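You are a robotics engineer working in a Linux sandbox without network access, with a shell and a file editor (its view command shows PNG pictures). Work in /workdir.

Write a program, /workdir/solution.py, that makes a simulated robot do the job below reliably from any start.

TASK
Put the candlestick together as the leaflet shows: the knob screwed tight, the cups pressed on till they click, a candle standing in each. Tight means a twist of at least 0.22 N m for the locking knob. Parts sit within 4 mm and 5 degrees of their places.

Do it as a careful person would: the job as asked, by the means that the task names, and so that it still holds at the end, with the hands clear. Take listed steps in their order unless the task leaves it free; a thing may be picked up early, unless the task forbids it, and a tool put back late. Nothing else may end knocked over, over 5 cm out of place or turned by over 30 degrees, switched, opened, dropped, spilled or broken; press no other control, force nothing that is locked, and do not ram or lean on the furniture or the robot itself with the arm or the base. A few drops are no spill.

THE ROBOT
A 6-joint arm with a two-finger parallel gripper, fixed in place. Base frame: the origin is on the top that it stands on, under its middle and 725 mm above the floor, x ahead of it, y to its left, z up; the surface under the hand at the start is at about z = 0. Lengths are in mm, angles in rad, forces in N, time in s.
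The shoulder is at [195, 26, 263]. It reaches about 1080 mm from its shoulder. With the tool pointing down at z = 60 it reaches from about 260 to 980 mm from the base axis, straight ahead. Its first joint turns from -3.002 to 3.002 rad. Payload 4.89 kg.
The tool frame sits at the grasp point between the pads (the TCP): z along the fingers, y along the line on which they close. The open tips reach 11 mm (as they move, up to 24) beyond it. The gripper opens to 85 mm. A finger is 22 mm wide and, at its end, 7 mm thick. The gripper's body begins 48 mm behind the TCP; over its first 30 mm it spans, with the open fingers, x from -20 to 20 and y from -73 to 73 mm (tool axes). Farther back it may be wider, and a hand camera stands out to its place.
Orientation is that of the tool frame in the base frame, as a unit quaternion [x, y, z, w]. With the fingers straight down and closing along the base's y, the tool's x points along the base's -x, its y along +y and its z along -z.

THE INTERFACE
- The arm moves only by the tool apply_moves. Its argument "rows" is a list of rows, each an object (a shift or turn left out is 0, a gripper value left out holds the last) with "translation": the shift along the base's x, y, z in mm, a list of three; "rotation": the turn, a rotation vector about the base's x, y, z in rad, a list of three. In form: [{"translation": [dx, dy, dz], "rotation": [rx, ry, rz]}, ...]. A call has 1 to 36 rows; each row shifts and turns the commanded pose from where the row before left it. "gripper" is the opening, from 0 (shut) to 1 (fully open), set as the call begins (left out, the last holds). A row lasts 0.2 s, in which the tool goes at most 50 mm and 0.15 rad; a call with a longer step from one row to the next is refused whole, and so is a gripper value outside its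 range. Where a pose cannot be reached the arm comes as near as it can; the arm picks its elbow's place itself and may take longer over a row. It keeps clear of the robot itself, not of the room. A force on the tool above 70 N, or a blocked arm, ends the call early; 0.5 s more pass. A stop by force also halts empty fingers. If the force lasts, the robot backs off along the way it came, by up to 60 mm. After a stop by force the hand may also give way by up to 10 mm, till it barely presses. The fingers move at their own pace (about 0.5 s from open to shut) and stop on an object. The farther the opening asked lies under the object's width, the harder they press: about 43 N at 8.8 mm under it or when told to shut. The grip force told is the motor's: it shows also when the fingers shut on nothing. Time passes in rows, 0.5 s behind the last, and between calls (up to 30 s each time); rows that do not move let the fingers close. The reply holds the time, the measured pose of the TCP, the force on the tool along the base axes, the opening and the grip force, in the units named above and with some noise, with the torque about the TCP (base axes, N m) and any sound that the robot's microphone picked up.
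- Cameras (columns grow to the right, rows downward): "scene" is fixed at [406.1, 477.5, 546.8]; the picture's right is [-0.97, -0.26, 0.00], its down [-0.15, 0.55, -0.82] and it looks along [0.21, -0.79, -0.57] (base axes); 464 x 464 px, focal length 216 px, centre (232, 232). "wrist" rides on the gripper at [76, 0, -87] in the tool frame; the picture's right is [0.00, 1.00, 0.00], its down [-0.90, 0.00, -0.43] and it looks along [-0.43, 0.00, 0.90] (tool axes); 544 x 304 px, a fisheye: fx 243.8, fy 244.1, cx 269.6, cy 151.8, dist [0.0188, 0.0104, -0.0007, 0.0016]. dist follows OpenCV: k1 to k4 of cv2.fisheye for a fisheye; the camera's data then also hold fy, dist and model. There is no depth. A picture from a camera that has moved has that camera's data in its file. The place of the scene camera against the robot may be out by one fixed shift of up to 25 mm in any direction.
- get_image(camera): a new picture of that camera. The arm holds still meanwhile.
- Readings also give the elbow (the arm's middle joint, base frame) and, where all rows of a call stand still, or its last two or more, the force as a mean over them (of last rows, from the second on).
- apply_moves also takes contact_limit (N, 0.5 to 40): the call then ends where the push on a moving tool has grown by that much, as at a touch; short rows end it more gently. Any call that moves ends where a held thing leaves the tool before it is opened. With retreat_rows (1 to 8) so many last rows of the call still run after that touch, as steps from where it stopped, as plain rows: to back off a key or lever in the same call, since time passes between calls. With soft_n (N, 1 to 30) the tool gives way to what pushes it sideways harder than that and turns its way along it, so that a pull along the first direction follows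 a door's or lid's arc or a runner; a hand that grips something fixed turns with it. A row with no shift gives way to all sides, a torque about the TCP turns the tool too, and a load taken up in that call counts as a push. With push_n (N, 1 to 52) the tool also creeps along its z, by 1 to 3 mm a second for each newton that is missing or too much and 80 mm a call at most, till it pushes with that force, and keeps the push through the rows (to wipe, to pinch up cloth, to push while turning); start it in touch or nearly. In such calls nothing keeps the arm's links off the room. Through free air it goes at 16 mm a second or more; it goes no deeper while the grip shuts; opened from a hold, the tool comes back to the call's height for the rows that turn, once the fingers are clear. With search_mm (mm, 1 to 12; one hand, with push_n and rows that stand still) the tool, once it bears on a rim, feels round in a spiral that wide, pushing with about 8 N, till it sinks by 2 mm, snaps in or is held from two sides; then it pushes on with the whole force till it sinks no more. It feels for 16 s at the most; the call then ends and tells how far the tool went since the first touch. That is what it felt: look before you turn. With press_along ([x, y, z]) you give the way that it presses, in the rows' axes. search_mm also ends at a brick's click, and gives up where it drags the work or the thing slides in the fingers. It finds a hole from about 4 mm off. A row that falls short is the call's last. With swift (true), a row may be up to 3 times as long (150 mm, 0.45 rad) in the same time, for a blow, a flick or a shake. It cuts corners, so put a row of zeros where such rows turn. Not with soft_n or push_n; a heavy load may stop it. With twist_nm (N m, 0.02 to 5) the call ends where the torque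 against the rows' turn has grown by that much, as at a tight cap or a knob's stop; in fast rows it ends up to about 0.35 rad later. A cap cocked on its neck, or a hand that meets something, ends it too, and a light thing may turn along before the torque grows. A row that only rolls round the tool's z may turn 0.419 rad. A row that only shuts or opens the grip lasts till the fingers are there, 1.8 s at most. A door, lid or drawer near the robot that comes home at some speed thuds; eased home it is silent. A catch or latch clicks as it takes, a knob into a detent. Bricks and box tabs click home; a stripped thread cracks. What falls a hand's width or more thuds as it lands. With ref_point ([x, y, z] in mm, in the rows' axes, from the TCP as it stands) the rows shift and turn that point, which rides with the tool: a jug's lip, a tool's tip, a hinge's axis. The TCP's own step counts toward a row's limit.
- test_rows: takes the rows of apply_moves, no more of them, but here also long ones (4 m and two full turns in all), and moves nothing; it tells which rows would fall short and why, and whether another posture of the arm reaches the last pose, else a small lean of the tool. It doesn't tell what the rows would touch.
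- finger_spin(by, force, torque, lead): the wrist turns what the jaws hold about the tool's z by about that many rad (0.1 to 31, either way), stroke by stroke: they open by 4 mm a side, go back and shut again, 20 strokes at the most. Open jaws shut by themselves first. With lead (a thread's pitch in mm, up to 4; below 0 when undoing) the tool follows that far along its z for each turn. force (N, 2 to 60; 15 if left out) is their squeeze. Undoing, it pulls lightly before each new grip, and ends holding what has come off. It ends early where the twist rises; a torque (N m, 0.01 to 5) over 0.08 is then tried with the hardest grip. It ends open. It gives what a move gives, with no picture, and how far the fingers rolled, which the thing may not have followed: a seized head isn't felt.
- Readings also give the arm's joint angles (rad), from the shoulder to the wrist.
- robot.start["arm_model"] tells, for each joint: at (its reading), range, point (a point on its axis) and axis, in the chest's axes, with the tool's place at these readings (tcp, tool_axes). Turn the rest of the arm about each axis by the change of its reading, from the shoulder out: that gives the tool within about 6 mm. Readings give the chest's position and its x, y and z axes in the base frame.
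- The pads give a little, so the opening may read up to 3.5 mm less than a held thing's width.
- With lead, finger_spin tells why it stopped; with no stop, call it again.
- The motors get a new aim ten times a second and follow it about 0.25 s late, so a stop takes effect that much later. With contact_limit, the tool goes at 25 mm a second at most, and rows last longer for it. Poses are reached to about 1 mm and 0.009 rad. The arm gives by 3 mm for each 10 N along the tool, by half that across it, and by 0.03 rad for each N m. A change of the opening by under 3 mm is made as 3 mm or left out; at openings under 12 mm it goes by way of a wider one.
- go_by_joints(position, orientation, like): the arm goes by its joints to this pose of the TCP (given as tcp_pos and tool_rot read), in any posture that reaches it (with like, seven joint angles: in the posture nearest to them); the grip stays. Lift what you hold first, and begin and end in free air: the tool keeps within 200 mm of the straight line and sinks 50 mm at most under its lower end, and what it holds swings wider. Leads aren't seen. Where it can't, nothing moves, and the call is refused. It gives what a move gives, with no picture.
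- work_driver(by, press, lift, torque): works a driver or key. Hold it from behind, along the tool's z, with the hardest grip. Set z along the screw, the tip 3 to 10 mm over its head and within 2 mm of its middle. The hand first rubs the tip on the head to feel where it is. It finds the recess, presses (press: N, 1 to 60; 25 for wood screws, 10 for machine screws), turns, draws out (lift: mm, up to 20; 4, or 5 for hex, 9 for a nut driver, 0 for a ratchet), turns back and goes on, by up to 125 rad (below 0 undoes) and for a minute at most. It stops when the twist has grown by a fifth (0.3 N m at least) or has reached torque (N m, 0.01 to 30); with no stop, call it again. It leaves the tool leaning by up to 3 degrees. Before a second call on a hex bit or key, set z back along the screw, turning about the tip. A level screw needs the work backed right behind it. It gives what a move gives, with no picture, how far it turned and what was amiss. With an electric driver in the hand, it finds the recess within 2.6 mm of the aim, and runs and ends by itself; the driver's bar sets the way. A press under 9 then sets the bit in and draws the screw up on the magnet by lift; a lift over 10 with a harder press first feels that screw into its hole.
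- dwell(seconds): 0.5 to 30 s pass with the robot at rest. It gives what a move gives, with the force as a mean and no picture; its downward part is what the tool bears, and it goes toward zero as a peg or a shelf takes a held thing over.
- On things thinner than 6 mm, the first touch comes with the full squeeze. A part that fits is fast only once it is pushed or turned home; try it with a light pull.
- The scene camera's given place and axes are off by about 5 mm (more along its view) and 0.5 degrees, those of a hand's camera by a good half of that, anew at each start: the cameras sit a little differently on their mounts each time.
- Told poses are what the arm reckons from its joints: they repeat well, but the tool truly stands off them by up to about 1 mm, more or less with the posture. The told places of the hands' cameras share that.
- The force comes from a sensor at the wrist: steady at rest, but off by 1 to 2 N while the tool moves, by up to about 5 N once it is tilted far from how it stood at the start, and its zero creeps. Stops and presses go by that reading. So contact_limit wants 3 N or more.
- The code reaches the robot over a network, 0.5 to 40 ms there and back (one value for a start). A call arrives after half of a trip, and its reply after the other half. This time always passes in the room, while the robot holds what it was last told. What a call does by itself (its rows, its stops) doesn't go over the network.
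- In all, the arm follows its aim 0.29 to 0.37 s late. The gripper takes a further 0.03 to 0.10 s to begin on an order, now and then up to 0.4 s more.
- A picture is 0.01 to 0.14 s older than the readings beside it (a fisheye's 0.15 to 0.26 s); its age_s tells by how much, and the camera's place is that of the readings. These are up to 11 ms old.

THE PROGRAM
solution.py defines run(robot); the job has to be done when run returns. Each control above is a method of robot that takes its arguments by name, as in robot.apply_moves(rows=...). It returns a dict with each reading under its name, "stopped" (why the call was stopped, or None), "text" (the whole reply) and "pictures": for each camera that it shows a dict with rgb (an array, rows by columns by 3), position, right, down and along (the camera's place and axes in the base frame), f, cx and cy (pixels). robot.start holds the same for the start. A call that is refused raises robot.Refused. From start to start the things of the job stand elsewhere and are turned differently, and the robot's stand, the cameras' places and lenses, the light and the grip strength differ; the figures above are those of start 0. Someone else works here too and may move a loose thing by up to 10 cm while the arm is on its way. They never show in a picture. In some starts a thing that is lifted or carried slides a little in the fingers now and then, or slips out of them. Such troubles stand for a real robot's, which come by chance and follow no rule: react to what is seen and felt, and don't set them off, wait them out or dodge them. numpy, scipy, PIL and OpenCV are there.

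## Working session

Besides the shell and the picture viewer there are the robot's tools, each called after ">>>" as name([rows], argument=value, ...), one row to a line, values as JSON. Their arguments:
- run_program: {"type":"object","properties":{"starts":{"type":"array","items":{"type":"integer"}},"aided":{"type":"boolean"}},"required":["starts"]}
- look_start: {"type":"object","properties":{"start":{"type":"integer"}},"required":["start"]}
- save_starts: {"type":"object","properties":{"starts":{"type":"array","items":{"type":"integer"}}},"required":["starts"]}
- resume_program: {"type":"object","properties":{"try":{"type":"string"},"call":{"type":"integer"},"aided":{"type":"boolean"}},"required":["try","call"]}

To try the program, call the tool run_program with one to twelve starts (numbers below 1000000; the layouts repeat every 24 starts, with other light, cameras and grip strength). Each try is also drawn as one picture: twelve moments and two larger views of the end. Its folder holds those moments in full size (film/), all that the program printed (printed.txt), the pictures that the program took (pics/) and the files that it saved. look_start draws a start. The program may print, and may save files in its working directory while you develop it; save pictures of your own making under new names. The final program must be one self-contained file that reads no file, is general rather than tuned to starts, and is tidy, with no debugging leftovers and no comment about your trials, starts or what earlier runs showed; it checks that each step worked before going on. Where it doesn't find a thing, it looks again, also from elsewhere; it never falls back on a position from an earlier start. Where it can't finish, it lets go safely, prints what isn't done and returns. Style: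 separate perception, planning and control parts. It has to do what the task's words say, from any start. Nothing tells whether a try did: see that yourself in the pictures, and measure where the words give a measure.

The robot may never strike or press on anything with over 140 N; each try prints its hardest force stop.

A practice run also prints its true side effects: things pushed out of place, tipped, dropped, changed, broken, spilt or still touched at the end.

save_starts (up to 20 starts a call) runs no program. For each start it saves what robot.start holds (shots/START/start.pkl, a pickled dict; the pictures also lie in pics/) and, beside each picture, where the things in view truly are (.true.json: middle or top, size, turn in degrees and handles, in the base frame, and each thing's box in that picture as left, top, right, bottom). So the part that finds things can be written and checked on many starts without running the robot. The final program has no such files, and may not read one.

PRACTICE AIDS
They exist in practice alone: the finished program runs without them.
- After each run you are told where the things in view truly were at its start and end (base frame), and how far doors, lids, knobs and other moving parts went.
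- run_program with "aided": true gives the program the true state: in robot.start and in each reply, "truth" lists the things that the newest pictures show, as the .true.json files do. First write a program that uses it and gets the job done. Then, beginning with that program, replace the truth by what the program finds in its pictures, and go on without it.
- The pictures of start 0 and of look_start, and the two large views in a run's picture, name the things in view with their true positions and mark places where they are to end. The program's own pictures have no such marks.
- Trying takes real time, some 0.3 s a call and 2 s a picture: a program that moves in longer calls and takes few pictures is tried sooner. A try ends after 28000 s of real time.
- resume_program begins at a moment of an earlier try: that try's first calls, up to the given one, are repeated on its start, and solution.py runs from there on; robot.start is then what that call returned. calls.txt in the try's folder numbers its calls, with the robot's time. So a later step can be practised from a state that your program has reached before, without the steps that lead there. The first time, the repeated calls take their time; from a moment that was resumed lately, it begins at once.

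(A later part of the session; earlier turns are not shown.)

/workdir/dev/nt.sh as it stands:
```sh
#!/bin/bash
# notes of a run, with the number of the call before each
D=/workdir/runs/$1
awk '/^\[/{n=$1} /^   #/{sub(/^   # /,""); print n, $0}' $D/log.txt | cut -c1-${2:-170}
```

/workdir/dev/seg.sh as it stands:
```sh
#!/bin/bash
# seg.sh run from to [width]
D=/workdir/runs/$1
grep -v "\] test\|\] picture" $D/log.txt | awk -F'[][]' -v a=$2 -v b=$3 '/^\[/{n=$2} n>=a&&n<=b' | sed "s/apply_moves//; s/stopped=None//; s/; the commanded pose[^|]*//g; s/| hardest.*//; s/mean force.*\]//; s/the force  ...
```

>>> run_program(starts=[272,287,282,290,293,297,300,303], aided=true)

```text
start 272: the program ran to its end; ended at 955 s after 540 calls; force stops 0; side effects: none; picture: runs/030_start272/film.png
truly, at the start (base frame, mm): candlestick foot middle [606.0, -289.0, 57.0], turned -91.0 degrees; candlestick arm middle [859.0, -293.0, 40.0], turned -116.0 degrees; taper candle middle [433.0, -394.0, 54.0], turned 163.0 degrees; candlestick arm middle [821.0, -275.0, 40.0], turned -116.0 degrees; taper candle middle [385.0, -379.0, 54.0], turned 163.0 degrees; candlestick arm middle [783.0, -257.0, 40.0], turned -116.0 degrees; taper candle middle [337.0, -364.0, 54.0], turned 163.0 degrees; candlestick arm middle [745.0, -238.0, 40.0], turned -116.0 degrees; taper candle middle [289.0, -350.0, 54.0], turned 163.0 degrees; candle cup middle [460.0, -181.0, 18.0], turned -150.0 degrees; candle cup middle [138.0, -258.0, 18.0], turned 72.0 degrees; candle cup middle [540.0, -410.0, 18.0], turned 61.0 degrees; candle cup middle [536.0, -156.0, 18.0], turned -73.0 degrees; locking knob middle [449.0, -97.0, 20.0], turned -125.0 degrees
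truly, at the end (base frame, mm): candlestick foot middle [606.0, -289.0, 57.0], turned -91.0 degrees; candlestick arm middle [608.0, -224.0, 86.0], turned 89.0 degrees; taper candle middle [609.0, -180.0, 166.0], turned -167.0 degrees; candlestick arm middle [671.0, -290.0, 86.0], turned -1.0 degrees; taper candle middle [715.0, -291.0, 165.0], turned -168.0 degrees; candlestick arm middle [541.0, -288.0, 86.0], turned 179.0 degrees; taper candle middle [497.0, -288.0, 166.0], turned 178.0 degrees; candlestick arm middle [605.0, -353.0, 85.0], turned -91.0 degrees; taper candle middle [605.0, -398.0, 165.0], turned -168.0 degrees; candle cup middle [497.0, -288.0, 120.0], turned -71.0 degrees; candle cup middle [609.0, -179.0, 120.0], turned 173.0 degrees; candle cup middle [605.0, -398.0, 120.0], turned 46.0 degrees; candle cup middle [715.0, -291.0, 120.0], turned 17.0 degrees; locking knob middle [606.0, -289.0, 122.0], turned -62.0 degrees; leaflet middle [601.0, -565.0, 133.0], turned 180.0 degrees; candle holder middle [361.0, -372.0, 14.0], turned 163.0 degrees
Setback: the arm slipped out of the fingers.
Setback: the knob slipped out of the fingers.
Setback: the cup slipped out of the fingers.
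Setback: the cup slipped out of the fingers.
Setback: the cup slipped out of the fingers.
The candlestick is put together.

start 287: the program ran to its end; ended at 710 s after 485 calls; force stops 0; side effects: none; picture: runs/030_start287/film.png
truly, at the start (base frame, mm): candlestick foot middle [265.0, -399.0, 57.0], turned 178.0 degrees; candlestick arm middle [432.0, -125.0, 40.0], turned -29.0 degrees; taper candle middle [391.0, -607.0, 54.0], turned -92.0 degrees; candlestick arm middle [411.0, -161.0, 40.0], turned -29.0 degrees; taper candle middle [389.0, -657.0, 54.0], turned -92.0 degrees; candlestick arm middle [390.0, -198.0, 40.0], turned -29.0 degrees; taper candle middle [387.0, -707.0, 54.0], turned -92.0 degrees; candlestick arm middle [370.0, -235.0, 40.0], turned -29.0 degrees; taper candle middle [386.0, -757.0, 54.0], turned -92.0 degrees; candle cup middle [197.0, -558.0, 18.0], turned 85.0 degrees; candle cup middle [198.0, -636.0, 18.0], turned 106.0 degrees; candle cup middle [177.0, -728.0, 18.0], turned -32.0 degrees; candle cup middle [435.0, -852.0, 18.0], turned -76.0 degrees; locking knob middle [299.0, -521.0, 20.0], turned -14.0 degrees; leaflet middle [569.0, -518.0, 133.0], turned -83.0 degrees; arm holder middle [400.0, -179.0, 11.0], turned -119.0 degrees
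truly, at the end (base frame, mm): candlestick foot middle [265.0, -399.0, 57.0], turned 178.0 degrees; candlestick arm middle [267.0, -335.0, 85.0], turned 88.0 degrees; taper candle middle [391.0, -607.0, 54.0], turned -92.0 degrees; candlestick arm middle [200.0, -398.0, 85.0], turned 178.0 degrees; taper candle middle [389.0, -657.0, 54.0], turned -92.0 degrees; candlestick arm middle [330.0, -401.0, 85.0], turned -2.0 degrees; taper candle middle [387.0, -707.0, 54.0], turned -92.0 degrees; candlestick arm middle [263.0, -464.0, 85.0], turned -92.0 degrees; taper candle middle [386.0, -757.0, 54.0], turned -92.0 degrees; candle cup middle [197.0, -558.0, 18.0], turned 85.0 degrees; candle cup middle [198.0, -636.0, 18.0], turned 106.0 degrees; candle cup middle [177.0, -728.0, 18.0], turned -32.0 degrees; candle cup middle [435.0, -852.0, 18.0], turned -76.0 degrees; leaflet middle [569.0, -518.0, 133.0], turned -83.0 degrees; arm holder middle [400.0, -179.0, 11.0], turned -119.0 degrees
Setback: the arm slipped out of the fingers.
Setback: the arm slipped out of the fingers.
Setback: the knob slipped out of the fingers.
Setback: there is no way to grip the knob.
Setback: there is no way to grip the knob.
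Setback: there is no way to grip the knob.
Setback: there is no way to grip the knob.
Setback: there is no way to grip the knob.
Setback: there is no way to grip the knob.
Setback: there is no way to grip the knob.
Setback: there is no way to grip the knob.
Setback: there is no way to grip the knob.
Setback: there is no way to grip the knob.
Setback: there is no way to grip the knob.
Setback: there is no way to grip the knob.
Setback: there is no way to grip the knob.
Setback: there is no way to grip the knob.
Setback: there is no way to grip the knob.
Setback: there is no way to grip the knob.
Setback: there is no way to grip the knob.
Setback: there is no way to grip the knob.
Setback: there is no way to grip the knob.
Setback: there is no way to grip the knob.
Setback: there is no way to grip the knob.
Setback: there is no way to grip the knob.
Setback: there is no way to grip the knob.
Setback: there is no way to grip the knob.
Setback: there is no way to grip the knob.
Setback: there is no way to grip the knob.
Setback: there is no way to grip the knob.
Setback: there is no way to grip the knob.
Stopped: too much went wrong with the knobs.
Traceback (most recent call last):
  File "solution.py", line 2193, in run
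    step()
    ~~~~^^
  File "solution.py", line 1871, in run
    self.mount_all(kind)
    ~~~~~~~~~~~~~~^^^^^^
  File "solution.py", line 1907, in mount_all
    raise Failure(f'too much went wrong with the {kind.name}s')
<run_path>.Failure: too much went wrong with the knobs
Not mounted: 1 knob(s), 4 cup(s), 4 candle(s).

start 282: the program ran to its end; ended at 885 s after 494 calls; force stops 0; side effects: none; picture: runs/030_start282/film.png
truly, at the start (base frame, mm): candlestick foot middle [521.0, -259.0, 57.0], turned 75.0 degrees; candlestick arm middle [807.0, -386.0, 40.0], turned -70.0 degrees; taper candle middle [315.0, -395.0, 54.0], turned 180.0 degrees; candlestick arm middle [768.0, -401.0, 40.0], turned -70.0 degrees; taper candle middle [265.0, -395.0, 54.0], turned 180.0 degrees; candlestick arm middle [728.0, -416.0, 40.0], turned -70.0 degrees; taper candle middle [215.0, -395.0, 54.0], turned 180.0 degrees; candlestick arm middle [689.0, -430.0, 40.0], turned -70.0 degrees; taper candle middle [165.0, -395.0, 54.0], turned 180.0 degrees; candle cup middle [244.0, -473.0, 18.0], turned -86.0 degrees; candle cup middle [255.0, -323.0, 18.0], turned -32.0 degrees; candle cup middle [384.0, -225.0, 18.0], turned -151.0 degrees; candle cup middle [380.0, -454.0, 18.0], turned 177.0 degrees; locking knob middle [519.0, -402.0, 20.0], turned 80.0 degrees; cup holder middle [240.0, -265.0, 12.0], turned 180.0 degrees; candle holder middle [240.0, -395.0, 14.0], turned 180.0 degrees
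truly, at the end (base frame, mm): candlestick foot middle [521.0, -259.0, 57.0], turned 75.0 degrees; candlestick arm middle [538.0, -196.0, 86.0], turned 74.0 degrees; taper candle middle [550.0, -154.0, 166.0], turned -135.0 degrees; candlestick arm middle [583.0, -277.0, 86.0], turned -16.0 degrees; taper candle middle [415.0, -230.0, 166.0], turned -151.0 degrees; candlestick arm middle [458.0, -242.0, 86.0], turned 165.0 degrees; taper candle middle [625.0, -290.0, 165.0], turned -136.0 degrees; candlestick arm middle [504.0, -321.0, 85.0], turned -106.0 degrees; taper candle middle [491.0, -365.0, 165.0], turned -135.0 degrees; candle cup middle [550.0, -154.0, 120.0], turned 63.0 degrees; candle cup middle [625.0, -289.0, 120.0], turned -3.0 degrees; candle cup middle [492.0, -364.0, 120.0], turned 141.0 degrees; candle cup middle [415.0, -230.0, 120.0], turned -138.0 degrees; locking knob middle [521.0, -259.0, 122.0], turned 69.0 degrees; leaflet middle [566.0, -610.0, 133.0], turned 179.0 degrees; arm holder middle [752.0, -408.0, 11.0], turned -160.0 degrees
Setback: the arm slipped out of the fingers.
Setback: the arm slipped out of the fingers.
Setback: the arm slipped out of the fingers.
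Setback: the arm slipped out of the fingers.
Setback: the cup slipped out of the fingers.
Setback: the cup slipped out of the fingers.
Setback: the candle slipped out of the fingers.
The candlestick is put together.

start 290: the program ran to its end; ended at 1045 s after 598 calls; force stops 0; side effects: none; picture: runs/030_start290/film.png
truly, at the start (base frame, mm): candlestick foot middle [530.0, -298.0, 57.0], turned 106.0 degrees; candlestick arm middle [841.0, -224.0, 40.0], turned -120.0 degrees; taper candle middle [385.0, -338.0, 54.0], turned 171.0 degrees; candlestick arm middle [804.0, -204.0, 40.0], turned -120.0 degrees; taper candle middle [336.0, -330.0, 54.0], turned 171.0 degrees; candlestick arm middle [768.0, -183.0, 40.0], turned -120.0 degrees; taper candle middle [287.0, -322.0, 54.0], turned 171.0 degrees; candlestick arm middle [731.0, -162.0, 40.0], turned -120.0 degrees; taper candle middle [237.0, -314.0, 54.0], turned 171.0 degrees; candle cup middle [168.0, -428.0, 18.0], turned 85.0 degrees; candle cup middle [578.0, -131.0, 18.0], turned 145.0 degrees; candle cup middle [453.0, -160.0, 18.0], turned 139.0 degrees; candle cup middle [298.0, -422.0, 18.0], turned 23.0 degrees; locking knob middle [695.0, -428.0, 20.0], turned 2.0 degrees; candle holder middle [311.0, -326.0, 14.0], turned 171.0 degrees; cup holder middle [290.0, -215.0, 12.0], turned 180.0 degrees
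truly, at the end (base frame, mm): candlestick foot middle [530.0, -298.0, 57.0], turned 106.0 degrees; candlestick arm middle [548.0, -360.0, 86.0], turned -73.0 degrees; taper candle middle [561.0, -403.0, 165.0], turned -173.0 degrees; candlestick arm middle [513.0, -236.0, 86.0], turned 106.0 degrees; taper candle middle [634.0, -268.0, 165.0], turned -159.0 degrees; candlestick arm middle [592.0, -280.0, 86.0], turned 16.0 degrees; taper candle middle [426.0, -329.0, 166.0], turned -173.0 degrees; candlestick arm middle [468.0, -317.0, 86.0], turned -164.0 degrees; taper candle middle [500.0, -193.0, 166.0], turned -143.0 degrees; candle cup middle [426.0, -329.0, 120.0], turned 40.0 degrees; candle cup middle [500.0, -193.0, 120.0], turned 157.0 degrees; candle cup middle [635.0, -267.0, 120.0], turned 110.0 degrees; candle cup middle [561.0, -403.0, 120.0], turned -5.0 degrees; locking knob middle [530.0, -298.0, 122.0], turned -39.0 degrees; leaflet middle [565.0, -575.0, 133.0], turned -180.0 degrees; candle holder middle [311.0, -326.0, 14.0], turned 171.0 degrees
Setback: the arm slipped out of the fingers.
Setback: the arm slipped out of the fingers.
Setback: the arm slipped out of the fingers.
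Setback: the arm slipped out of the fingers.
Setback: the arm slipped out of the fingers.
Setback: the arm slipped out of the fingers.
Setback: the knob slipped out of the fingers.
Setback: the cup slipped out of the fingers.
The candlestick is put together.

start 293: the program ran to its end; ended at 564 s after 518 calls; force stops 20, the hardest at 107 N; side effects: none; picture: runs/030_start293/film.png
truly, at the start (base frame, mm): candlestick foot middle [292.0, -449.0, 57.0], turned 4.0 degrees; candlestick arm middle [300.0, -131.0, 40.0], turned -6.0 degrees; taper candle middle [379.0, -581.0, 54.0], turned -92.0 degrees; candlestick arm middle [295.0, -173.0, 40.0], turned -6.0 degrees; taper candle middle [377.0, -631.0, 54.0], turned -92.0 degrees; candlestick arm middle [291.0, -214.0, 40.0], turned -6.0 degrees; taper candle middle [376.0, -681.0, 54.0], turned -92.0 degrees; candlestick arm middle [287.0, -256.0, 40.0], turned -6.0 degrees; taper candle middle [375.0, -731.0, 54.0], turned -92.0 degrees; candle cup middle [272.0, -765.0, 18.0], turned 21.0 degrees; candle cup middle [98.0, -570.0, 18.0], turned 159.0 degrees; candle cup middle [118.0, -468.0, 18.0], turned 109.0 degrees; candle cup middle [188.0, -821.0, 17.0], turned 64.0 degrees; locking knob middle [330.0, -5.0, 20.0], turned 84.0 degrees; leaflet middle [495.0, -327.0, 133.0], turned -90.0 degrees; arm holder middle [293.0, -194.0, 11.0], turned -96.0 degrees
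truly, at the end (base frame, mm): candlestick foot middle [292.0, -449.0, 57.0], turned 4.0 degrees; candlestick arm middle [579.0, -22.0, 28.0], turned -180.0 degrees; taper candle middle [379.0, -581.0, 54.0], turned -92.0 degrees; candlestick arm middle [227.0, -454.0, 85.0], turned -176.0 degrees; taper candle middle [377.0, -631.0, 54.0], turned -92.0 degrees; candlestick arm middle [296.0, -514.0, 85.0], turned -86.0 degrees; taper candle middle [376.0, -681.0, 54.0], turned -92.0 degrees; candlestick arm middle [357.0, -445.0, 85.0], turned 4.0 degrees; taper candle middle [375.0, -731.0, 54.0], turned -92.0 degrees; candle cup middle [272.0, -765.0, 18.0], turned 21.0 degrees; candle cup middle [98.0, -570.0, 18.0], turned 152.0 degrees; candle cup middle [118.0, -468.0, 18.0], turned 109.0 degrees; candle cup middle [188.0, -821.0, 17.0], turned 64.0 degrees; locking knob middle [330.0, -5.0, 20.0], turned 84.0 degrees
; the commanded pose is now the measured one).
Setback: a move fell short (stopped in row 2: the force on the tool passed its limit at 70 N (the readings are from after the stop); the commanded pose is now the measured one).
Setback: a move fell short (stopped in row 3: the force on the tool passed its limit at 90 N (the readings are from after the stop); the commanded pose is now the measured one).
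Setback: a move fell short (stopped in row 3: the force on the tool passed its limit at 70 N (the readings are from after the stop); the commanded pose is now the measured one).
Setback: a move fell short (stopped in row 3: the force on the tool passed its limit at 70 N (the readings are from after the stop); the commanded pose is now the measured one).
Setback: a move fell short (stopped in row 4: the force on the tool passed its limit at 107 N (the readings are from after the stop); the commanded pose is now the measured one).
Setback: there is no free way for the arm.
Setback: a move fell short (stopped in row 3: the force on the tool passed its limit at 95 N (the readings are from after the stop); the commanded pose is now the measured one).
Setback: there is no free way for the arm.
Stopped: too much went wrong with the arms.
Traceback (most recent call last):
  File "solution.py", line 2193, in run
    step()
    ~~~~^^
  File "solution.py", line 1871, in run
    self.mount_all(kind)
    ~~~~~~~~~~~~~~^^^^^^
  File "solution.py", line 1907, in mount_all
    raise Failure(f'too much went wrong with the {kind.name}s')
<run_path>.Failure: too much went wrong with the arms
Setback: a move fell short (stopped in row 3: the force on the tool passed its limit at 75 N (the readings are from after the stop); the commanded pose is now the measured one).
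Setback: a move fell short (stopped in row 3: the force on the tool passed its limit at 90 N (the readings are from after the stop); the commanded pose is now the measured one).
Setback: there is no free way for the arm.
Stopped: the hand could not be taken clear.
Traceback (most recent call last):
  File "solution.py", line 2193, in run
    step()
    ~~~~^^
  File "solution.py", line 2182, in finish
    self.persist(self.withdraw, 'the hand could not be taken clear')
    ~~~~~~~~~~~~^^^^^^^^^^^^^^^^^^^^^^^^^^^^^^^^^^^^^^^^^^^^^^^^^^^^
  File "solution.py", line 1892, in persist
    raise Failure(failure)
<run_path>.Failure: the hand could not be taken clear
Not mounted: 1 arm(s), 1 knob(s), 4 cup(s), 4 candle(s).

start 297: the program ran to its end; ended at 1124 s after 666 calls; force stops 0; side effects: none; picture: runs/030_start297/film.png
truly, at the start (base frame, mm): candlestick foot middle [525.0, -45.0, 57.0], turned -178.0 degrees; candlestick arm middle [882.0, -329.0, 40.0], turned -125.0 degrees; taper candle middle [417.0, -347.0, 54.0], turned 174.0 degrees; candlestick arm middle [848.0, -305.0, 40.0], turned -125.0 degrees; taper candle middle [367.0, -342.0, 54.0], turned 174.0 degrees; candlestick arm middle [814.0, -280.0, 40.0], turned -125.0 degrees; taper candle middle [317.0, -337.0, 54.0], turned 174.0 degrees; candlestick arm middle [779.0, -256.0, 40.0], turned -125.0 degrees; taper candle middle [267.0, -332.0, 54.0], turned 174.0 degrees; candle cup middle [650.0, -321.0, 18.0], turned -100.0 degrees; candle cup middle [219.0, -139.0, 18.0], turned 68.0 degrees; candle cup middle [119.0, -298.0, 18.0], turned -77.0 degrees; candle cup middle [196.0, -440.0, 18.0], turned -111.0 degrees; locking knob middle [569.0, -295.0,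 20.0], turned -156.0 degrees; leaflet middle [541.0, -539.0, 133.0], turned -176.0 degrees; candle holder middle [342.0, -340.0, 14.0], turned 174.0 degrees
truly, at the end (base frame, mm): candlestick foot middle [525.0, -45.0, 57.0], turned -178.0 degrees; candlestick arm middle [522.0, 20.0, 86.0], turned 92.0 degrees; taper candle middle [520.0, 63.0, 166.0], turned -112.0 degrees; candlestick arm middle [589.0, -43.0, 86.0], turned 1.0 degrees; taper candle middle [634.0, -43.0, 165.0], turned -138.0 degrees; candlestick arm middle [460.0, -48.0, 86.0], turned -177.0 degrees; taper candle middle [529.0, -155.0, 165.0], turned -153.0 degrees; candlestick arm middle [527.0, -110.0, 85.0], turned -88.0 degrees; taper candle middle [416.0, -51.0, 166.0], turned -139.0 degrees; candle cup middle [634.0, -42.0, 120.0], turned -99.0 degrees; candle cup middle [416.0, -50.0, 120.0], turned 76.0 degrees; candle cup middle [529.0, -154.0, 120.0], turned -15.0 degrees; candle cup middle [520.0, 64.0, 120.0], turned 131.0 degrees; locking knob middle [525.0, -45.0, 122.0], turned -168.0 degrees
Setback: the arm slipped out of the fingers.
Setback: the arm slipped out of the fingers.
Setback: the grip on the cup is 14 mm wide.
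Setback: the cup slipped out of the fingers.
Setback: the cup slipped out of the fingers.
Setback: the cup slipped out of the fingers.
Setback: the cup slipped out of the fingers.
Setback: the cup slipped out of the fingers.
Setback: the candle slipped out of the fingers.
Setback: the candle slipped out of the fingers.
Setback: the candle slipped out of the fingers.
The candlestick is put together.

start 300: the program ran to its end; ended at 1452 s after 845 calls; force stops 0; side effects: none; picture: runs/030_start300/film.png
truly, at the start (base frame, mm): candlestick foot middle [197.0, -582.0, 57.0], turned 67.0 degrees; candlestick arm middle [212.0, -873.0, 40.0], turned 166.0 degrees; taper candle middle [170.0, -372.0, 54.0], turned 82.0 degrees; candlestick arm middle [222.0, -832.0, 40.0], turned 166.0 degrees; taper candle middle [177.0, -323.0, 54.0], turned 82.0 degrees; candlestick arm middle [232.0, -791.0, 40.0], turned 166.0 degrees; taper candle middle [184.0, -273.0, 54.0], turned 82.0 degrees; candlestick arm middle [242.0, -750.0, 40.0], turned 166.0 degrees; taper candle middle [191.0, -224.0, 54.0], turned 82.0 degrees; candle cup middle [366.0, -264.0, 18.0], turned 2.0 degrees; candle cup middle [82.0, -242.0, 18.0], turned 120.0 degrees; candle cup middle [188.0, -135.0, 18.0], turned 171.0 degrees; candle cup middle [346.0, -387.0, 18.0], turned -90.0 degrees; locking knob middle [351.0, -464.0, 20.0], turned 73.0 degrees; cup holder middle [286.0, -306.0, 12.0], turned 97.0 degrees; candle holder middle [181.0, -298.0, 14.0], turned 82.0 degrees
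truly, at the end (base frame, mm): candlestick foot middle [197.0, -581.0, 57.0], turned 67.0 degrees; candlestick arm middle [222.0, -522.0, 85.0], turned 68.0 degrees; taper candle middle [96.0, -539.0, 166.0], turned 74.0 degrees; candlestick arm middle [256.0, -607.0, 85.0], turned -23.0 degrees; taper candle middle [238.0, -480.0, 165.0], turned 89.0 degrees; candlestick arm middle [172.0, -641.0, 86.0], turned -113.0 degrees; taper candle middle [297.0, -625.0, 165.0], turned 73.0 degrees; candlestick arm middle [137.0, -556.0, 86.0], turned 157.0 degrees; taper candle middle [98.0, -93.0, 10.0], turned 105.0 degrees; candle cup middle [297.0, -625.0, 120.0], turned 24.0 degrees; candle cup middle [97.0, -539.0, 120.0], turned 143.0 degrees; candle cup middle [238.0, -480.0, 120.0], turned -116.0 degrees; candle cup middle [155.0, -682.0, 120.0], turned -82.0 degrees; locking knob middle [197.0, -581.0, 122.0], turned 39.0 degrees; cup holder middle [286.0, -306.0, 12.0], turned 97.0 degrees; candle holder middle [181.0, -298.0, 14.0], turned 82.0 degrees
Setback: the arm slipped out of the fingers.
Setback: the knob slipped out of the fingers.
Setback: the cup slipped out of the fingers.
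Setback: the cup slipped out of the fingers.
Setback: the candle slipped out of the fingers.
Setback: the candle slipped out of the fingers.
Setback: there is no way to grip the candle.
Setback: there is no way to grip the candle.
Setback: there is no way to grip the candle.
Setback: there is no way to grip the candle.
Setback: there is no way to grip the candle.
Setback: there is no way to grip the candle.
Setback: there is no way to grip the candle.
Setback: there is no way to grip the candle.
Setback: there is no way to grip the candle.
Setback: there is no way to grip the candle.
Setback: there is no way to grip the candle.
Setback: there is no way to grip the candle.
Setback: there is no way to grip the candle.
Setback: there is no way to grip the candle.
Setback: there is no way to grip the candle.
Setback: there is no way to grip the candle.
Setback: there is no way to grip the candle.
Setback: there is no way to grip the candle.
Setback: there is no way to grip the candle.
Setback: there is no way to grip the candle.
Setback: there is no way to grip the candle.
Setback: there is no way to grip the candle.
Setback: there is no way to grip the candle.
Setback: there is no way to grip the candle.
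Setback: there is no way to grip the candle.
Setback: there is no way to grip the candle.
Stopped: too much went wrong with the candles.
Traceback (most recent call last):
  File "solution.py", line 2193, in run
    step()
    ~~~~^^
  File "solution.py", line 1871, in run
    self.mount_all(kind)
    ~~~~~~~~~~~~~~^^^^^^
  File "solution.py", line 1907, in mount_all
    raise Failure(f'too much went wrong with the {kind.name}s')
<run_path>.Failure: too much went wrong with the candles
Not mounted: 1 candle(s).

start 303: the program ran to its end; ended at 793 s after 499 calls; force stops 0; side effects: none; picture: runs/030_start303/film.png
truly, at the start (base frame, mm): candlestick foot middle [554.0, -349.0, 57.0], turned -9.0 degrees; candlestick arm middle [849.0, -327.0, 40.0], turned -110.0 degrees; taper candle middle [258.0, -350.0, 54.0], turned 178.0 degrees; candlestick arm middle [810.0, -312.0, 40.0], turned -110.0 degrees; taper candle middle [208.0, -348.0, 54.0], turned 178.0 degrees; candlestick arm middle [770.0, -298.0, 40.0], turned -110.0 degrees; taper candle middle [158.0, -346.0, 54.0], turned 178.0 degrees; candlestick arm middle [731.0, -283.0, 40.0], turned -110.0 degrees; taper candle middle [108.0, -344.0, 54.0], turned 178.0 degrees; candle cup middle [420.0, -193.0, 18.0], turned -80.0 degrees; candle cup middle [92.0, -450.0, 18.0], turned -45.0 degrees; candle cup middle [253.0, -188.0, 18.0], turned -62.0 degrees; candle cup middle [382.0, -351.0, 18.0], turned -43.0 degrees; locking knob middle [536.0, -182.0, 20.0], turned -163.0 degrees
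truly, at the end (base frame, mm): candlestick foot middle [554.0, -349.0, 57.0], turned -9.0 degrees; candlestick arm middle [618.0, -360.0, 85.0], turned -9.0 degrees; taper candle middle [258.0, -350.0, 54.0], turned 178.0 degrees; candlestick arm middle [798.0, -369.0, 22.0], turned -117.0 degrees; taper candle middle [208.0, -348.0, 54.0], turned 178.0 degrees; candlestick arm middle [490.0, -339.0, 85.0], turned 171.0 degrees; taper candle middle [158.0, -346.0, 54.0], turned 178.0 degrees; candlestick arm middle [544.0, -414.0, 85.0], turned -99.0 degrees; taper candle middle [108.0, -344.0, 54.0], turned 178.0 degrees; candle cup middle [420.0, -193.0, 18.0], turned -80.0 degrees; candle cup middle [92.0, -450.0, 18.0], turned -45.0 degrees; candle cup middle [253.0, -188.0, 18.0], turned -62.0 degrees; candle cup middle [382.0, -351.0, 18.0], turned -43.0 degrees; locking knob middle [536.0, -182.0, 20.0], turned -163.0 degrees; arm holder middle [790.0, -304.0, 11.0], turned 159.0 degrees
Setback: the arm slipped out of the fingers.
Setback: the arm slipped out of the fingers.
Setback: there is no way to grip the arm.
Setback: there is no way to grip the arm.
Setback: there is no way to grip the arm.
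Setback: there is no way to grip the arm.
Setback: there is no way to grip the arm.
Setback: there is no way to grip the arm.
Setback: there is no way to grip the arm.
Setback: there is no way to grip the arm.
Setback: there is no way to grip the arm.
Setback: there is no way to grip the arm.
Setback: there is no way to grip the arm.
Setback: there is no way to grip the arm.
Setback: there is no way to grip the arm.
Setback: there is no way to grip the arm.
Setback: there is no way to grip the arm.
Setback: there is no way to grip the arm.
Setback: there is no way to grip the arm.
Setback: there is no way to grip the arm.
Setback: there is no way to grip the arm.
Setback: there is no way to grip the arm.
Setback: there is no way to grip the arm.
Setback: there is no way to grip the arm.
Setback: there is no way to grip the arm.
Setback: there is no way to grip the arm.
Setback: there is no way to grip the arm.
Stopped: too much went wrong with the arms.
Traceback (most recent call last):
  File "solution.py", line 2193, in run
    step()
    ~~~~^^
  File "solution.py", line 1871, in run
    self.mount_all(kind)
    ~~~~~~~~~~~~~~^^^^^^
  File "solution.py", line 1907, in mount_all
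    raise Failure(f'too much went wrong with the {kind.name}s')
<run_path>.Failure: too much went wrong with the arms
Not mounted: 1 arm(s), 1 knob(s), 4 cup(s), 4 candle(s).
```

```bash
cd /workdir; dev/nt.sh 030_start293 200 | grep -v "spot [ck]" | head -70
```

```text
[7] leaflet scores [1.2 1.2 1.2 0.0 0.2 0.4 1.2 1.2] [-0.0 -0.0 -0.0 114.0 -66.0 -42.0 -0.0 -0.0]
[7] leaflet ([494.5 -318.6] -0.17)
[16] foot [290.0 -445.0 0.0] 0.98 [292.3 -449.5 -0.3] [-1.1 1.2 -2.2]
[25] leaflet scores [1.8 1.8 0.1 0.0 0.0 0.3 1.0 1.8] [0.0 1.0 25.0 -155.0 -120.0 -49.0 -10.0 1.0]
[25] leaflet ([496.0 -322.9] 0.22)
[25] spot arm ((0.43 (286.00 -256.00 40.00) True) (0.35 (291.00 -214.00 40.00) True) (0.35 (299.00 -130.00 40.00) True) (0.34 (295.00 -172.00 40.00) True) (0.11 (251.00 -214.00 40.00) False) (0.10 (25
[28] pick arm (45 20 0 0 10.00) 14 0.81 [1.4 -0.1 0.1] [286.4 -256.0 39.8]
[29] at grip [0.2 -0.0 -0.3]
[34] held arm 0.88 [0.4 -0.1 -0.0] [-0.2 0.1 -0.0]
[34] carrier 3 0.90 [0.3 -0.0 0.0] [-0.0 -0.0 0.2]
[36] insert arm -0.07 [-0.4 -0.3] [0.6 -0.3 1.4]
[39] confirm arm 3 0.75 [-3.5 -1.3 2.3] 2.40
[42] pick arm (45 20 0 0 10.00) 16 0.81 [1.8 -0.2 -0.1] [290.6 -214.2 40.1]
[43] at grip [0.5 -0.2 0.8]
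[48] held arm 0.86 [-1.8 0.1 8.5] [0.0 13.8 -0.3]
[48] carrier 2 0.97 [-0.1 0.1 0.0] [-0.0 -0.0 -0.0]
[51] held arm 0.81 [-0.2 0.1 0.2] [0.1 -0.0 0.0]
[53] put down arm 0.00 [0.4 -0.3 -0.2]
[58] pick arm (45 20 0 0 10.00) 6 0.87 [1.1 1.1 -0.2] [100.0 -700.0 28.0]
[59] at grip [-0.1 0.1 0.1]
[64] held arm 0.91 [-0.7 -0.1 -0.1] [0.0 0.2 -0.1]
[64] carrier 2 0.92 [-0.2 0.4 0.0] [-0.0 -0.0 0.0]
[66] insert arm 0.26 [-0.0 -0.6] [0.5 0.5 1.2]
[69] confirm arm 2 0.76 [-3.4 0.8 1.7] 2.20
[72] pick arm (66 20 0 0 10.00) 28 0.82 [1.5 -0.1 0.4] [294.6 -172.2 39.8]
[73] at grip [0.1 -0.8 0.1]
[78] held arm 0.78 [0.1 -0.3 -0.5] [-0.0 0.3 -0.1]
[78] carrier 1 0.94 [0.7 -0.6 0.0] [-0.0 -0.0 -0.2]
[80] insert arm 0.28 [-0.7 0.1] [0.1 1.0 -0.9]
[83] confirm arm 1 0.78 [-3.6 1.0 2.0] 2.43
[86] pick arm (55 20 10 180 10.00) 42 0.82 [1.1 -0.4 0.1] [299.0 -130.0 39.7]
[87] at grip [0.4 -0.0 -0.2]
[92] DROPPED arm [302.5 -152.0 207.5]
[93] SETBACK the arm slipped out of the fingers
[109] spot arm ((0.25 (343.00 -181.00 5.00) False) (0.20 (137.00 417.00 5.00) False) (0.18 (120.00 398.00 5.00) False))
[118] holder 0.37 [-0.9 2.1 0.0]
[118] examined arm 0.77 [341.7 -182.5 26.7] 90.30
[118] truth (([341.0 -182.0 27.0] 90))
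[121] pick arm (27 45 270) 155 0.78 [0.1 -0.6 0.3] [341.7 -182.5 26.7]
[122] at grip [0.3 -1.0 0.5]
[127] held arm 0.76 [0.7 0.4 0.0] [0.3 0.0 -0.5]
[129] put down arm 0.00 [0.5 -0.1 -0.1]
[134] pick arm (45 20 0 180 10.00) 24 0.86 [0.4 0.5 -0.4] [100.0 -700.0 28.0]
[135] at grip [0.3 -0.3 -0.5]
[140] DROPPED arm [100.9 -666.6 206.5]
[141] SETBACK the arm slipped out of the fingers
[157] spot arm ((0.65 (104.00 -607.00 5.00) True) (0.34 (111.00 -607.00 5.00) False) (0.15 (105.00 -621.00 40.00) False))
[166] examined arm 0.84 [104.1 -606.8 5.1] 90.52
[166] truth (([103.0 -608.0 5.0] 90))
[169] pick arm (109.50 -65 270) 181 0.82 [-0.5 -0.1 -1.0] [104.1 -606.8 5.4]
[170] at grip [-0.0 -0.5 0.2]
[176] held arm 0.17 [-22.6 -0.4 4.3] [0.1 -49.0 -0.2]
[178] put down arm 0.00 [0.2 0.9 11.7]
[180] SETBACK a move fell short (stopped in row 4: the arm was blocked (hand on something outside); the commanded pose is now the measured one)
[186] pick arm (45 20 0 180 10.00) 19 0.00 [3.7 1.7 0.0] [460.0 -10.0 28.0]
[195] examined arm 0.80 [461.2 -18.5 28.2] 0.50
[195] truth (([461.0 -19.0 28.0] 0))
[198] pick arm (45 20 0 180 10.00) 21 0.91 [0.5 0.1 -0.7] [461.2 -18.5 28.2]
[199] at grip [0.5 -0.2 0.4]
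[203] DROPPED arm [481.2 -18.7 83.2]
[204] SETBACK the arm slipped out of the fingers
[222] spot arm ((0.22 (497.00 -21.00 29.00) True) (0.13 (556.00 -17.00 40.00) False))
[225] pick arm (45 20 0 180 10.00) 19 0.70 [-1.2 -1.6 -1.2] [496.7 -20.9 29.2]
[226] at grip [0.2 0.0 -0.5]
[231] DROPPED arm [515.8 -21.8 164.8]
[232] SETBACK the arm slipped out of the fingers
[250] spot arm ((0.22 (608.00 -20.00 40.00) False) (0.19 (577.00 -23.00 40.00) False) (0.06 (609.00 -35.00 5.00) False))
[259] examined arm 0.84 [585.5 -21.3 27.8] 0.50
[259] truth (([585.0 -22.0 28.0] 0))
[262] pick arm (55 20 10 180 10.00) 37 0.83 [1.0 -0.2 -0.2] [585.5 -21.3 28.0]
```

View /workdir/runs/030_start293/film.png

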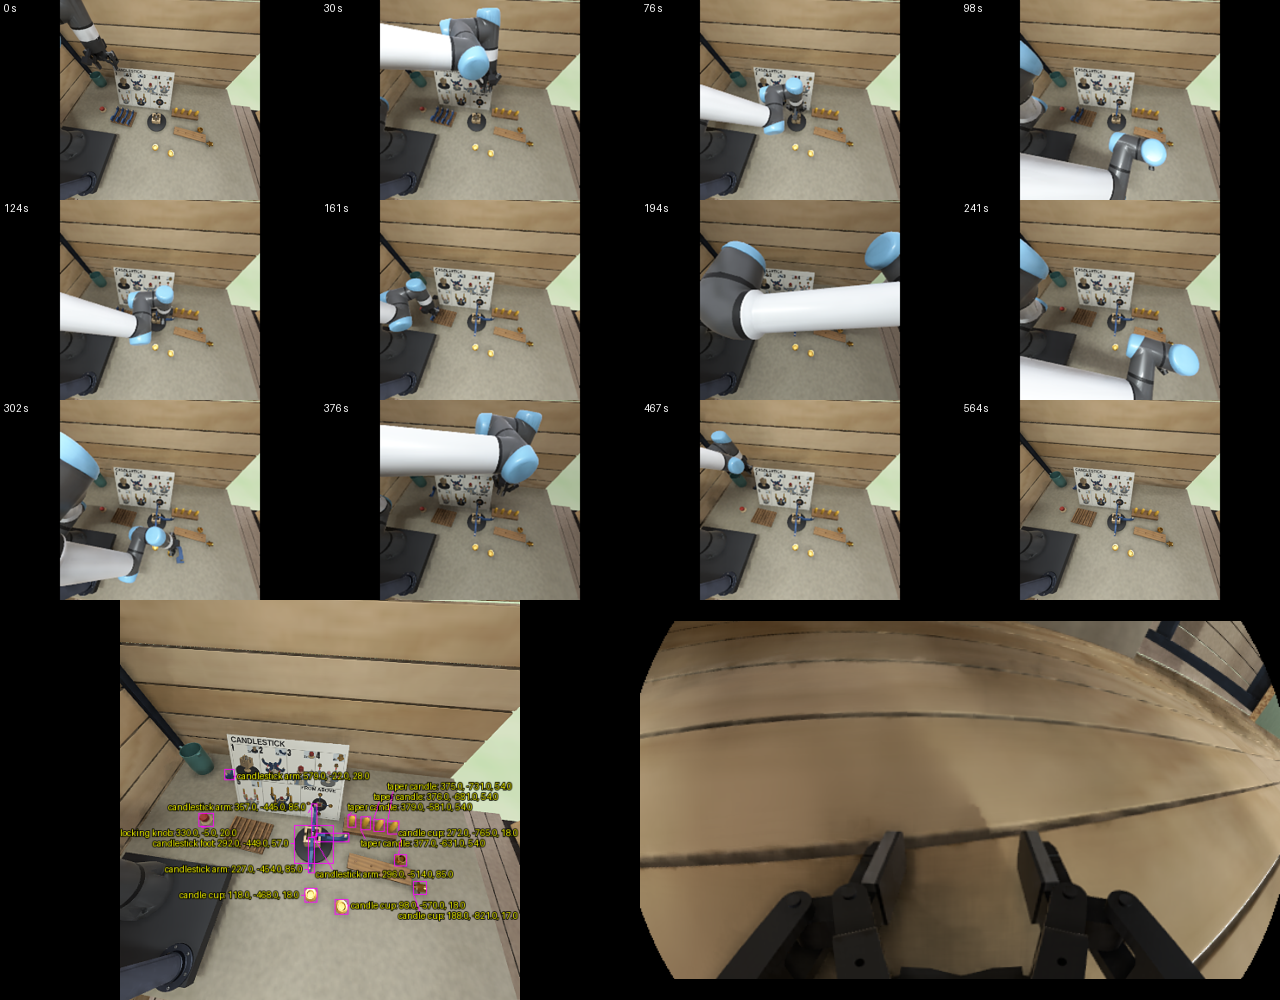

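```bash
cd /workdir; dev/seg.sh 030_start293 175 184 250; echo ...; dev/seg.sh 030_start293 262 310 270 | cut -c1-290
```

```text
[175] t=312.0  2 {} p=[415.0, 13.5, 90.2] q=[0.257, 0.56] F=[-1.3, 0.2, -0.7] M=[-0.08, -0.05, 0.17] w=20.9 g=28.4  
   # held arm 0.17 [-22.6 -0.4 4.3] [0.1 -49.0 -0.2]
[177] t=316.5  3 {} p=[416.5, 13.6, 53.8] q=[0.26, 0.684] F=[-0.6, -0.1, 2.5] M=[-0.05, -0.36, 0.21] w=20.5 g=28.1  
[178] t=317.8  14 {contact_limit: 4} p=[416.0, 14.4, 51.0] q=[0.264, 0.693] F=[-1.1, 0.5, 0.9] M=[-0.12, -0.13, 0.16] w=20.2 g=26.7 stopped=stopped in row 4: TOUCH
   # put down arm 0.00 [0.2 0.9 11.7]
[179] t=319.1  2 {gripper: 0.46} p=[416.5, 13.4, 51.2] q=[0.258, 0.689] F=[-1.5, -0.1, -0.8] M=[-0.13, -0.08, 0.18] w=39.6 g=0.0  
[180] t=320.4  4 {} p=[413.0, 47.7, 68.3] q=[0.34, 0.62] F=[-0.7, 0.2, -0.4] M=[-0.09, -0.02, 0.07] w=39.6 g=0.0 stopped=stopped in row 4: the arm was blocked (hand on something outside)
   # SETBACK a move fell short (stopped in row 4: the arm was blocked (hand on something outside)
[181] t=321.6  2 {gripper: 0.60} p=[413.0, 47.7, 68.3] q=[0.34, 0.62] F=[-0.8, 0.3, -0.7] M=[-0.12, -0.03, 0.09] w=51.5 g=0.1   | the wrist leant on something, up to 14 N 
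[182] t=322.5  1 {contact_limit: 15} p=[413.0, 47.6, 68.3] q=[0.34, 0.62] F=[-0.7, 0.1, -0.5] M=[-0.09, -0.03, 0.07] w=51.5 g=0.0   
[183] t=323.5  10 {contact_limit: 15} p=[410.7, 47.1, 69.6] q=[0.34, 0.616] F=[-0.7, -0.1, -1.1] M=[-0.15, -0.01, 0.06] w=51.5 g=0.1 stopped=stopped in row 3: the arm was blocked (hand on something outside)
...
[263] t=460.6  15 {contact_limit: 7} p=[596.0, -21.5, 37.9] q=[-0.318, 0.564] F=[0.4, 0.1, -0.2] M=[-0.01, 0.06, 0.01] w=28.1 g=0.0  hardest press of base, trunk or arm so far: 67 N | stops so far: 2
   # at grip [-0.0 0.0 0.1]
[264] t=462.0  3 {gripper: 0.0} p=[596.0, -21.5, 38.0] q=[-0.318, 0.564] F=[0.6, 0.3, 0.0] M=[-0.05, 0.05, 0.0] w=10.1 g=29.4   
[265] t=463.4  4 {} p=[589.2, -21.5, 84.9] q=[-0.323, 0.433] F=[-0.2, 0.0, -0.8] M=[0.01, -0.03, 0.0] w=10.1 g=29.6  hardest press of base, trunk or arm so far: 67 N | stops so far: 2
[267] t=464.6  2 {} p=[589.6, -21.7, 170.4] q=[-0.323, 0.237] F=[0.3, 0.2, -0.7] M=[-0.02, 0.04, -0.01] w=10.1 g=29.8  hardest press of base, trunk or arm so far: 67 N | stops so far: 2
[268] t=466.1  3 {gripper: 0.29} p=[589.6, -21.7, 170.3] q=[-0.323, 0.239] F=[0.2, -0.1, -0.3] M=[0.02, 0.04, -0.01] w=25.2 g=0.1   | heard: thud 
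   # DROPPED arm [589.6 -21.7 170.4]
[269] t=467.5  3 {gripper: 0.0} p=[589.6, -21.7, 170.3] q=[-0.323, 0.239] F=[0.4, -0.1, -0.6] M=[0.02, 0.05, -0.01] w=0.0 g=23.6   
   # SETBACK the arm slipped out of the fingers
[270] t=468.7  2 {gripper: 0.14} p=[589.6, -21.7, 170.3] q=[-0.323, 0.239] F=[0.2, -0.2, -0.3] M=[0.04, 0.04, 0.0] w=11.9 g=0.0   
[271] t=469.5  1 {contact_limit: 15} p=[589.6, -21.7, 170.3] q=[-0.323, 0.239] F=[0.1, 0.1, -0.4] M=[-0.01, 0.02, -0.01] w=11.9 g=0.1   
[272] t=472.2  10 {contact_limit: 15} p=[581.7, -21.7, 218.7] q=[-0.328, 0.131] F=[-0.3, 0.2, -0.3] M=[-0.04, -0.05, 0.01] w=11.9 g=0.1  hardest press of base, trunk or arm so far: 67 N | stops so far: 2
[274] t=475.3  12 {gripper: 0.16} p=[547.3, 61.5, 297.6] q=[-0.173, 0.026] F=[-0.1, -0.4, 0.0] M=[0.05, -0.02, 0.0] w=14.8 g=0.1   
[277] t=479.2  16 {gripper: 0.16} p=[506.4, -71.7, 297.5] q=[-0.436, -0.054] F=[0.1, 0.5, -0.1] M=[-0.07, 0.03, 0.02] w=14.8 g=0.0   
[280] t=482.7  14 {gripper: 0.16} p=[365.4, -575.8, 311.0] q=[-1.21, 0.518] F=[-0.8, 0.4, 0.4] M=[-0.07, -0.13, 0.01] w=14.8 g=0.1   
[283] t=486.4  15 {gripper: 0.16} p=[378.2, -11.0, 310.8] q=[-0.318, -0.271] F=[-0.7, -0.3, 0.6] M=[0.04, -0.12, 0.0] w=14.8 g=0.0   
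[286] t=490.2  15 {gripper: 0.16} p=[109.2, -458.4, 310.9] q=[-1.639, 0.082] F=[0.2, 0.6, 0.7] M=[-0.1, 0.0, 0.03] w=14.8 g=0.0   
[289] t=492.9  10 {gripper: 0.16} p=[261.9, -756.5, 310.7] q=[-1.414, 0.916] F=[-0.5, 0.1, 0.8] M=[-0.05, -0.11, 0.0] w=14.8 g=0.2   
   # spot arm ((0.11 (-67.00 394.00 5.00) False) (0.10 (-73.00 386.00 5.00) False) (0.10 (-90.00 379.00 5.00) False))
   # spot candle ((0.61 (377.00 -680.00 54.00) True) (0.54 (382.00 -577.00 54.00) True) (0.53 (377.00 -630.00 54.00) True) (0.47 (376.00 -730.00 54.00) True) (0.30 (118.00 -468.00 54.00) False) (0.29 (268.00 -759.00 54.00) False))
   # spot knob ((0.74 (330.00 -5.00 20.00) True))
   # spot cup ((0.64 (119.00 -468.00 17.00) True) (0.58 (272.00 -765.00 17.00) True) (0.51 (99.00 -570.00 18.00) True) (0.33 (194.00 -818.00 18.00) False))
[292] t=506.2  33 {gripper: 0.16} p=[264.8, 291.4, 203.8] q=[0.318, -0.147] F=[0.1, -1.3, 1.2] M=[0.01, -0.05, -0.06] w=14.8 g=0.1 stopped=stopped in row 30: the force on the tool passed its limit at 70 N (the readings are from after the stop)| stops so far: 3, the hard
   # SETBACK a move fell short (stopped in row 30: the force on the tool passed its limit at 70 N (the readings are from after the stop)
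[293] t=507.4  2 {gripper: 0.31} p=[265.5, 290.8, 203.7] q=[0.318, -0.147] F=[-0.2, 0.5, 0.9] M=[-0.12, -0.08, 0.04] w=26.6 g=0.1   
[295] t=508.5  8 {gripper: 0.16} p=[253.1, 293.7, 200.8] q=[0.307, -0.171] F=[-0.1, 0.5, 0.8] M=[-0.11, -0.1, 0.03] w=14.0 g=0.0 stopped=stopped in row 3: the force on the tool passed its limit at 74 N (the readings are from after the stop)| stops so far: 4, the hardest
   # SETBACK a move fell short (stopped in row 3: the force on the tool passed its limit at 74 N (the readings are from after the stop)
[296] t=509.5  2 {gripper: 0.30} p=[253.1, 292.9, 200.6] q=[0.312, -0.171] F=[-1.0, -2.7, 0.5] M=[0.16, -0.13, -0.16] w=25.9 g=0.1   
   # no way 2 True
[299] t=510.5  10 {gripper: 0.16} p=[241.2, 297.4, 197.9] q=[0.319, -0.209] F=[0.4, 0.4, 1.1] M=[-0.11, -0.04, 0.04] w=16.9 g=0.1 stopped=stopped in row 3: the force on the tool passed its limit at 70 N (the readings are from after the stop)| stops so far: 5, the hardes
   # SETBACK a move fell short (stopped in row 3: the force on the tool passed its limit at 70 N (the readings are from after the stop)
[300] t=511.8  2 {gripper: 0.33} p=[243.9, 295.8, 198.3] q=[0.326, -0.199] F=[0.1, -0.6, 1.0] M=[-0.05, -0.06, -0.03] w=28.8 g=0.1   
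[301] t=512.6  1 {contact_limit: 15} p=[243.9, 295.8, 198.3] q=[0.326, -0.199] F=[0.0, -0.5, 1.1] M=[-0.06, -0.08, -0.04] w=28.8 g=0.1   
[302] t=515.2  10 {contact_limit: 15} p=[260.8, 282.6, 243.5] q=[0.274, -0.269] F=[-0.4, 0.9, 0.2] M=[-0.12, -0.09, 0.02] w=28.8 g=0.0  hardest press of base, trunk or arm so far: 67 N | stops so far: 5, the hardest at 74 N
   # no way 2 True
[305] t=516.3  8 {gripper: 0.16} p=[240.9, 293.4, 235.9] q=[0.34, -0.281] F=[0.7, -0.9, 0.2] M=[-0.05, 0.03, -0.1] w=14.0 g=0.0 stopped=stopped in row 3: the force on the tool passed its limit at 82 N (the readings are from after the stop)| stops so far: 6, the hardest 
   # SETBACK a move fell short (stopped in row 3: the force on the tool passed its limit at 82 N (the readings are from after the stop)
[306] t=517.6  2 {gripper: 0.30} p=[241.0, 293.1, 235.8] q=[0.34, -0.283] F=[-0.7, -0.8, 0.4] M=[-0.03, -0.08, -0.02] w=25.9 g=0.1   
   # no way 2 True
[309] t=518.8  14 {gripper: 0.16} p=[224.1, 299.5, 228.3] q=[0.384, -0.323] F=[-0.2, 0.5, 1.0] M=[-0.16, -0.09, 0.02] w=14.0 g=0.1 stopped=stopped in row 4: the force on the tool passed its limit at 75 N (the readings are from after the stop)| stops so far: 7, the harde
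   # SETBACK a move fell short (stopped in row 4: the force on the tool passed its limit at 75 N (the readings are from after the stop)
[310] t=520.1  2 {gripper: 0.30} p=[224.0, 298.7, 228.0] q=[0.394, -0.316] F=[-0.3, -0.2, 0.2] M=[-0.04, -0.08, 0.02] w=25.9 g=0.0   
```

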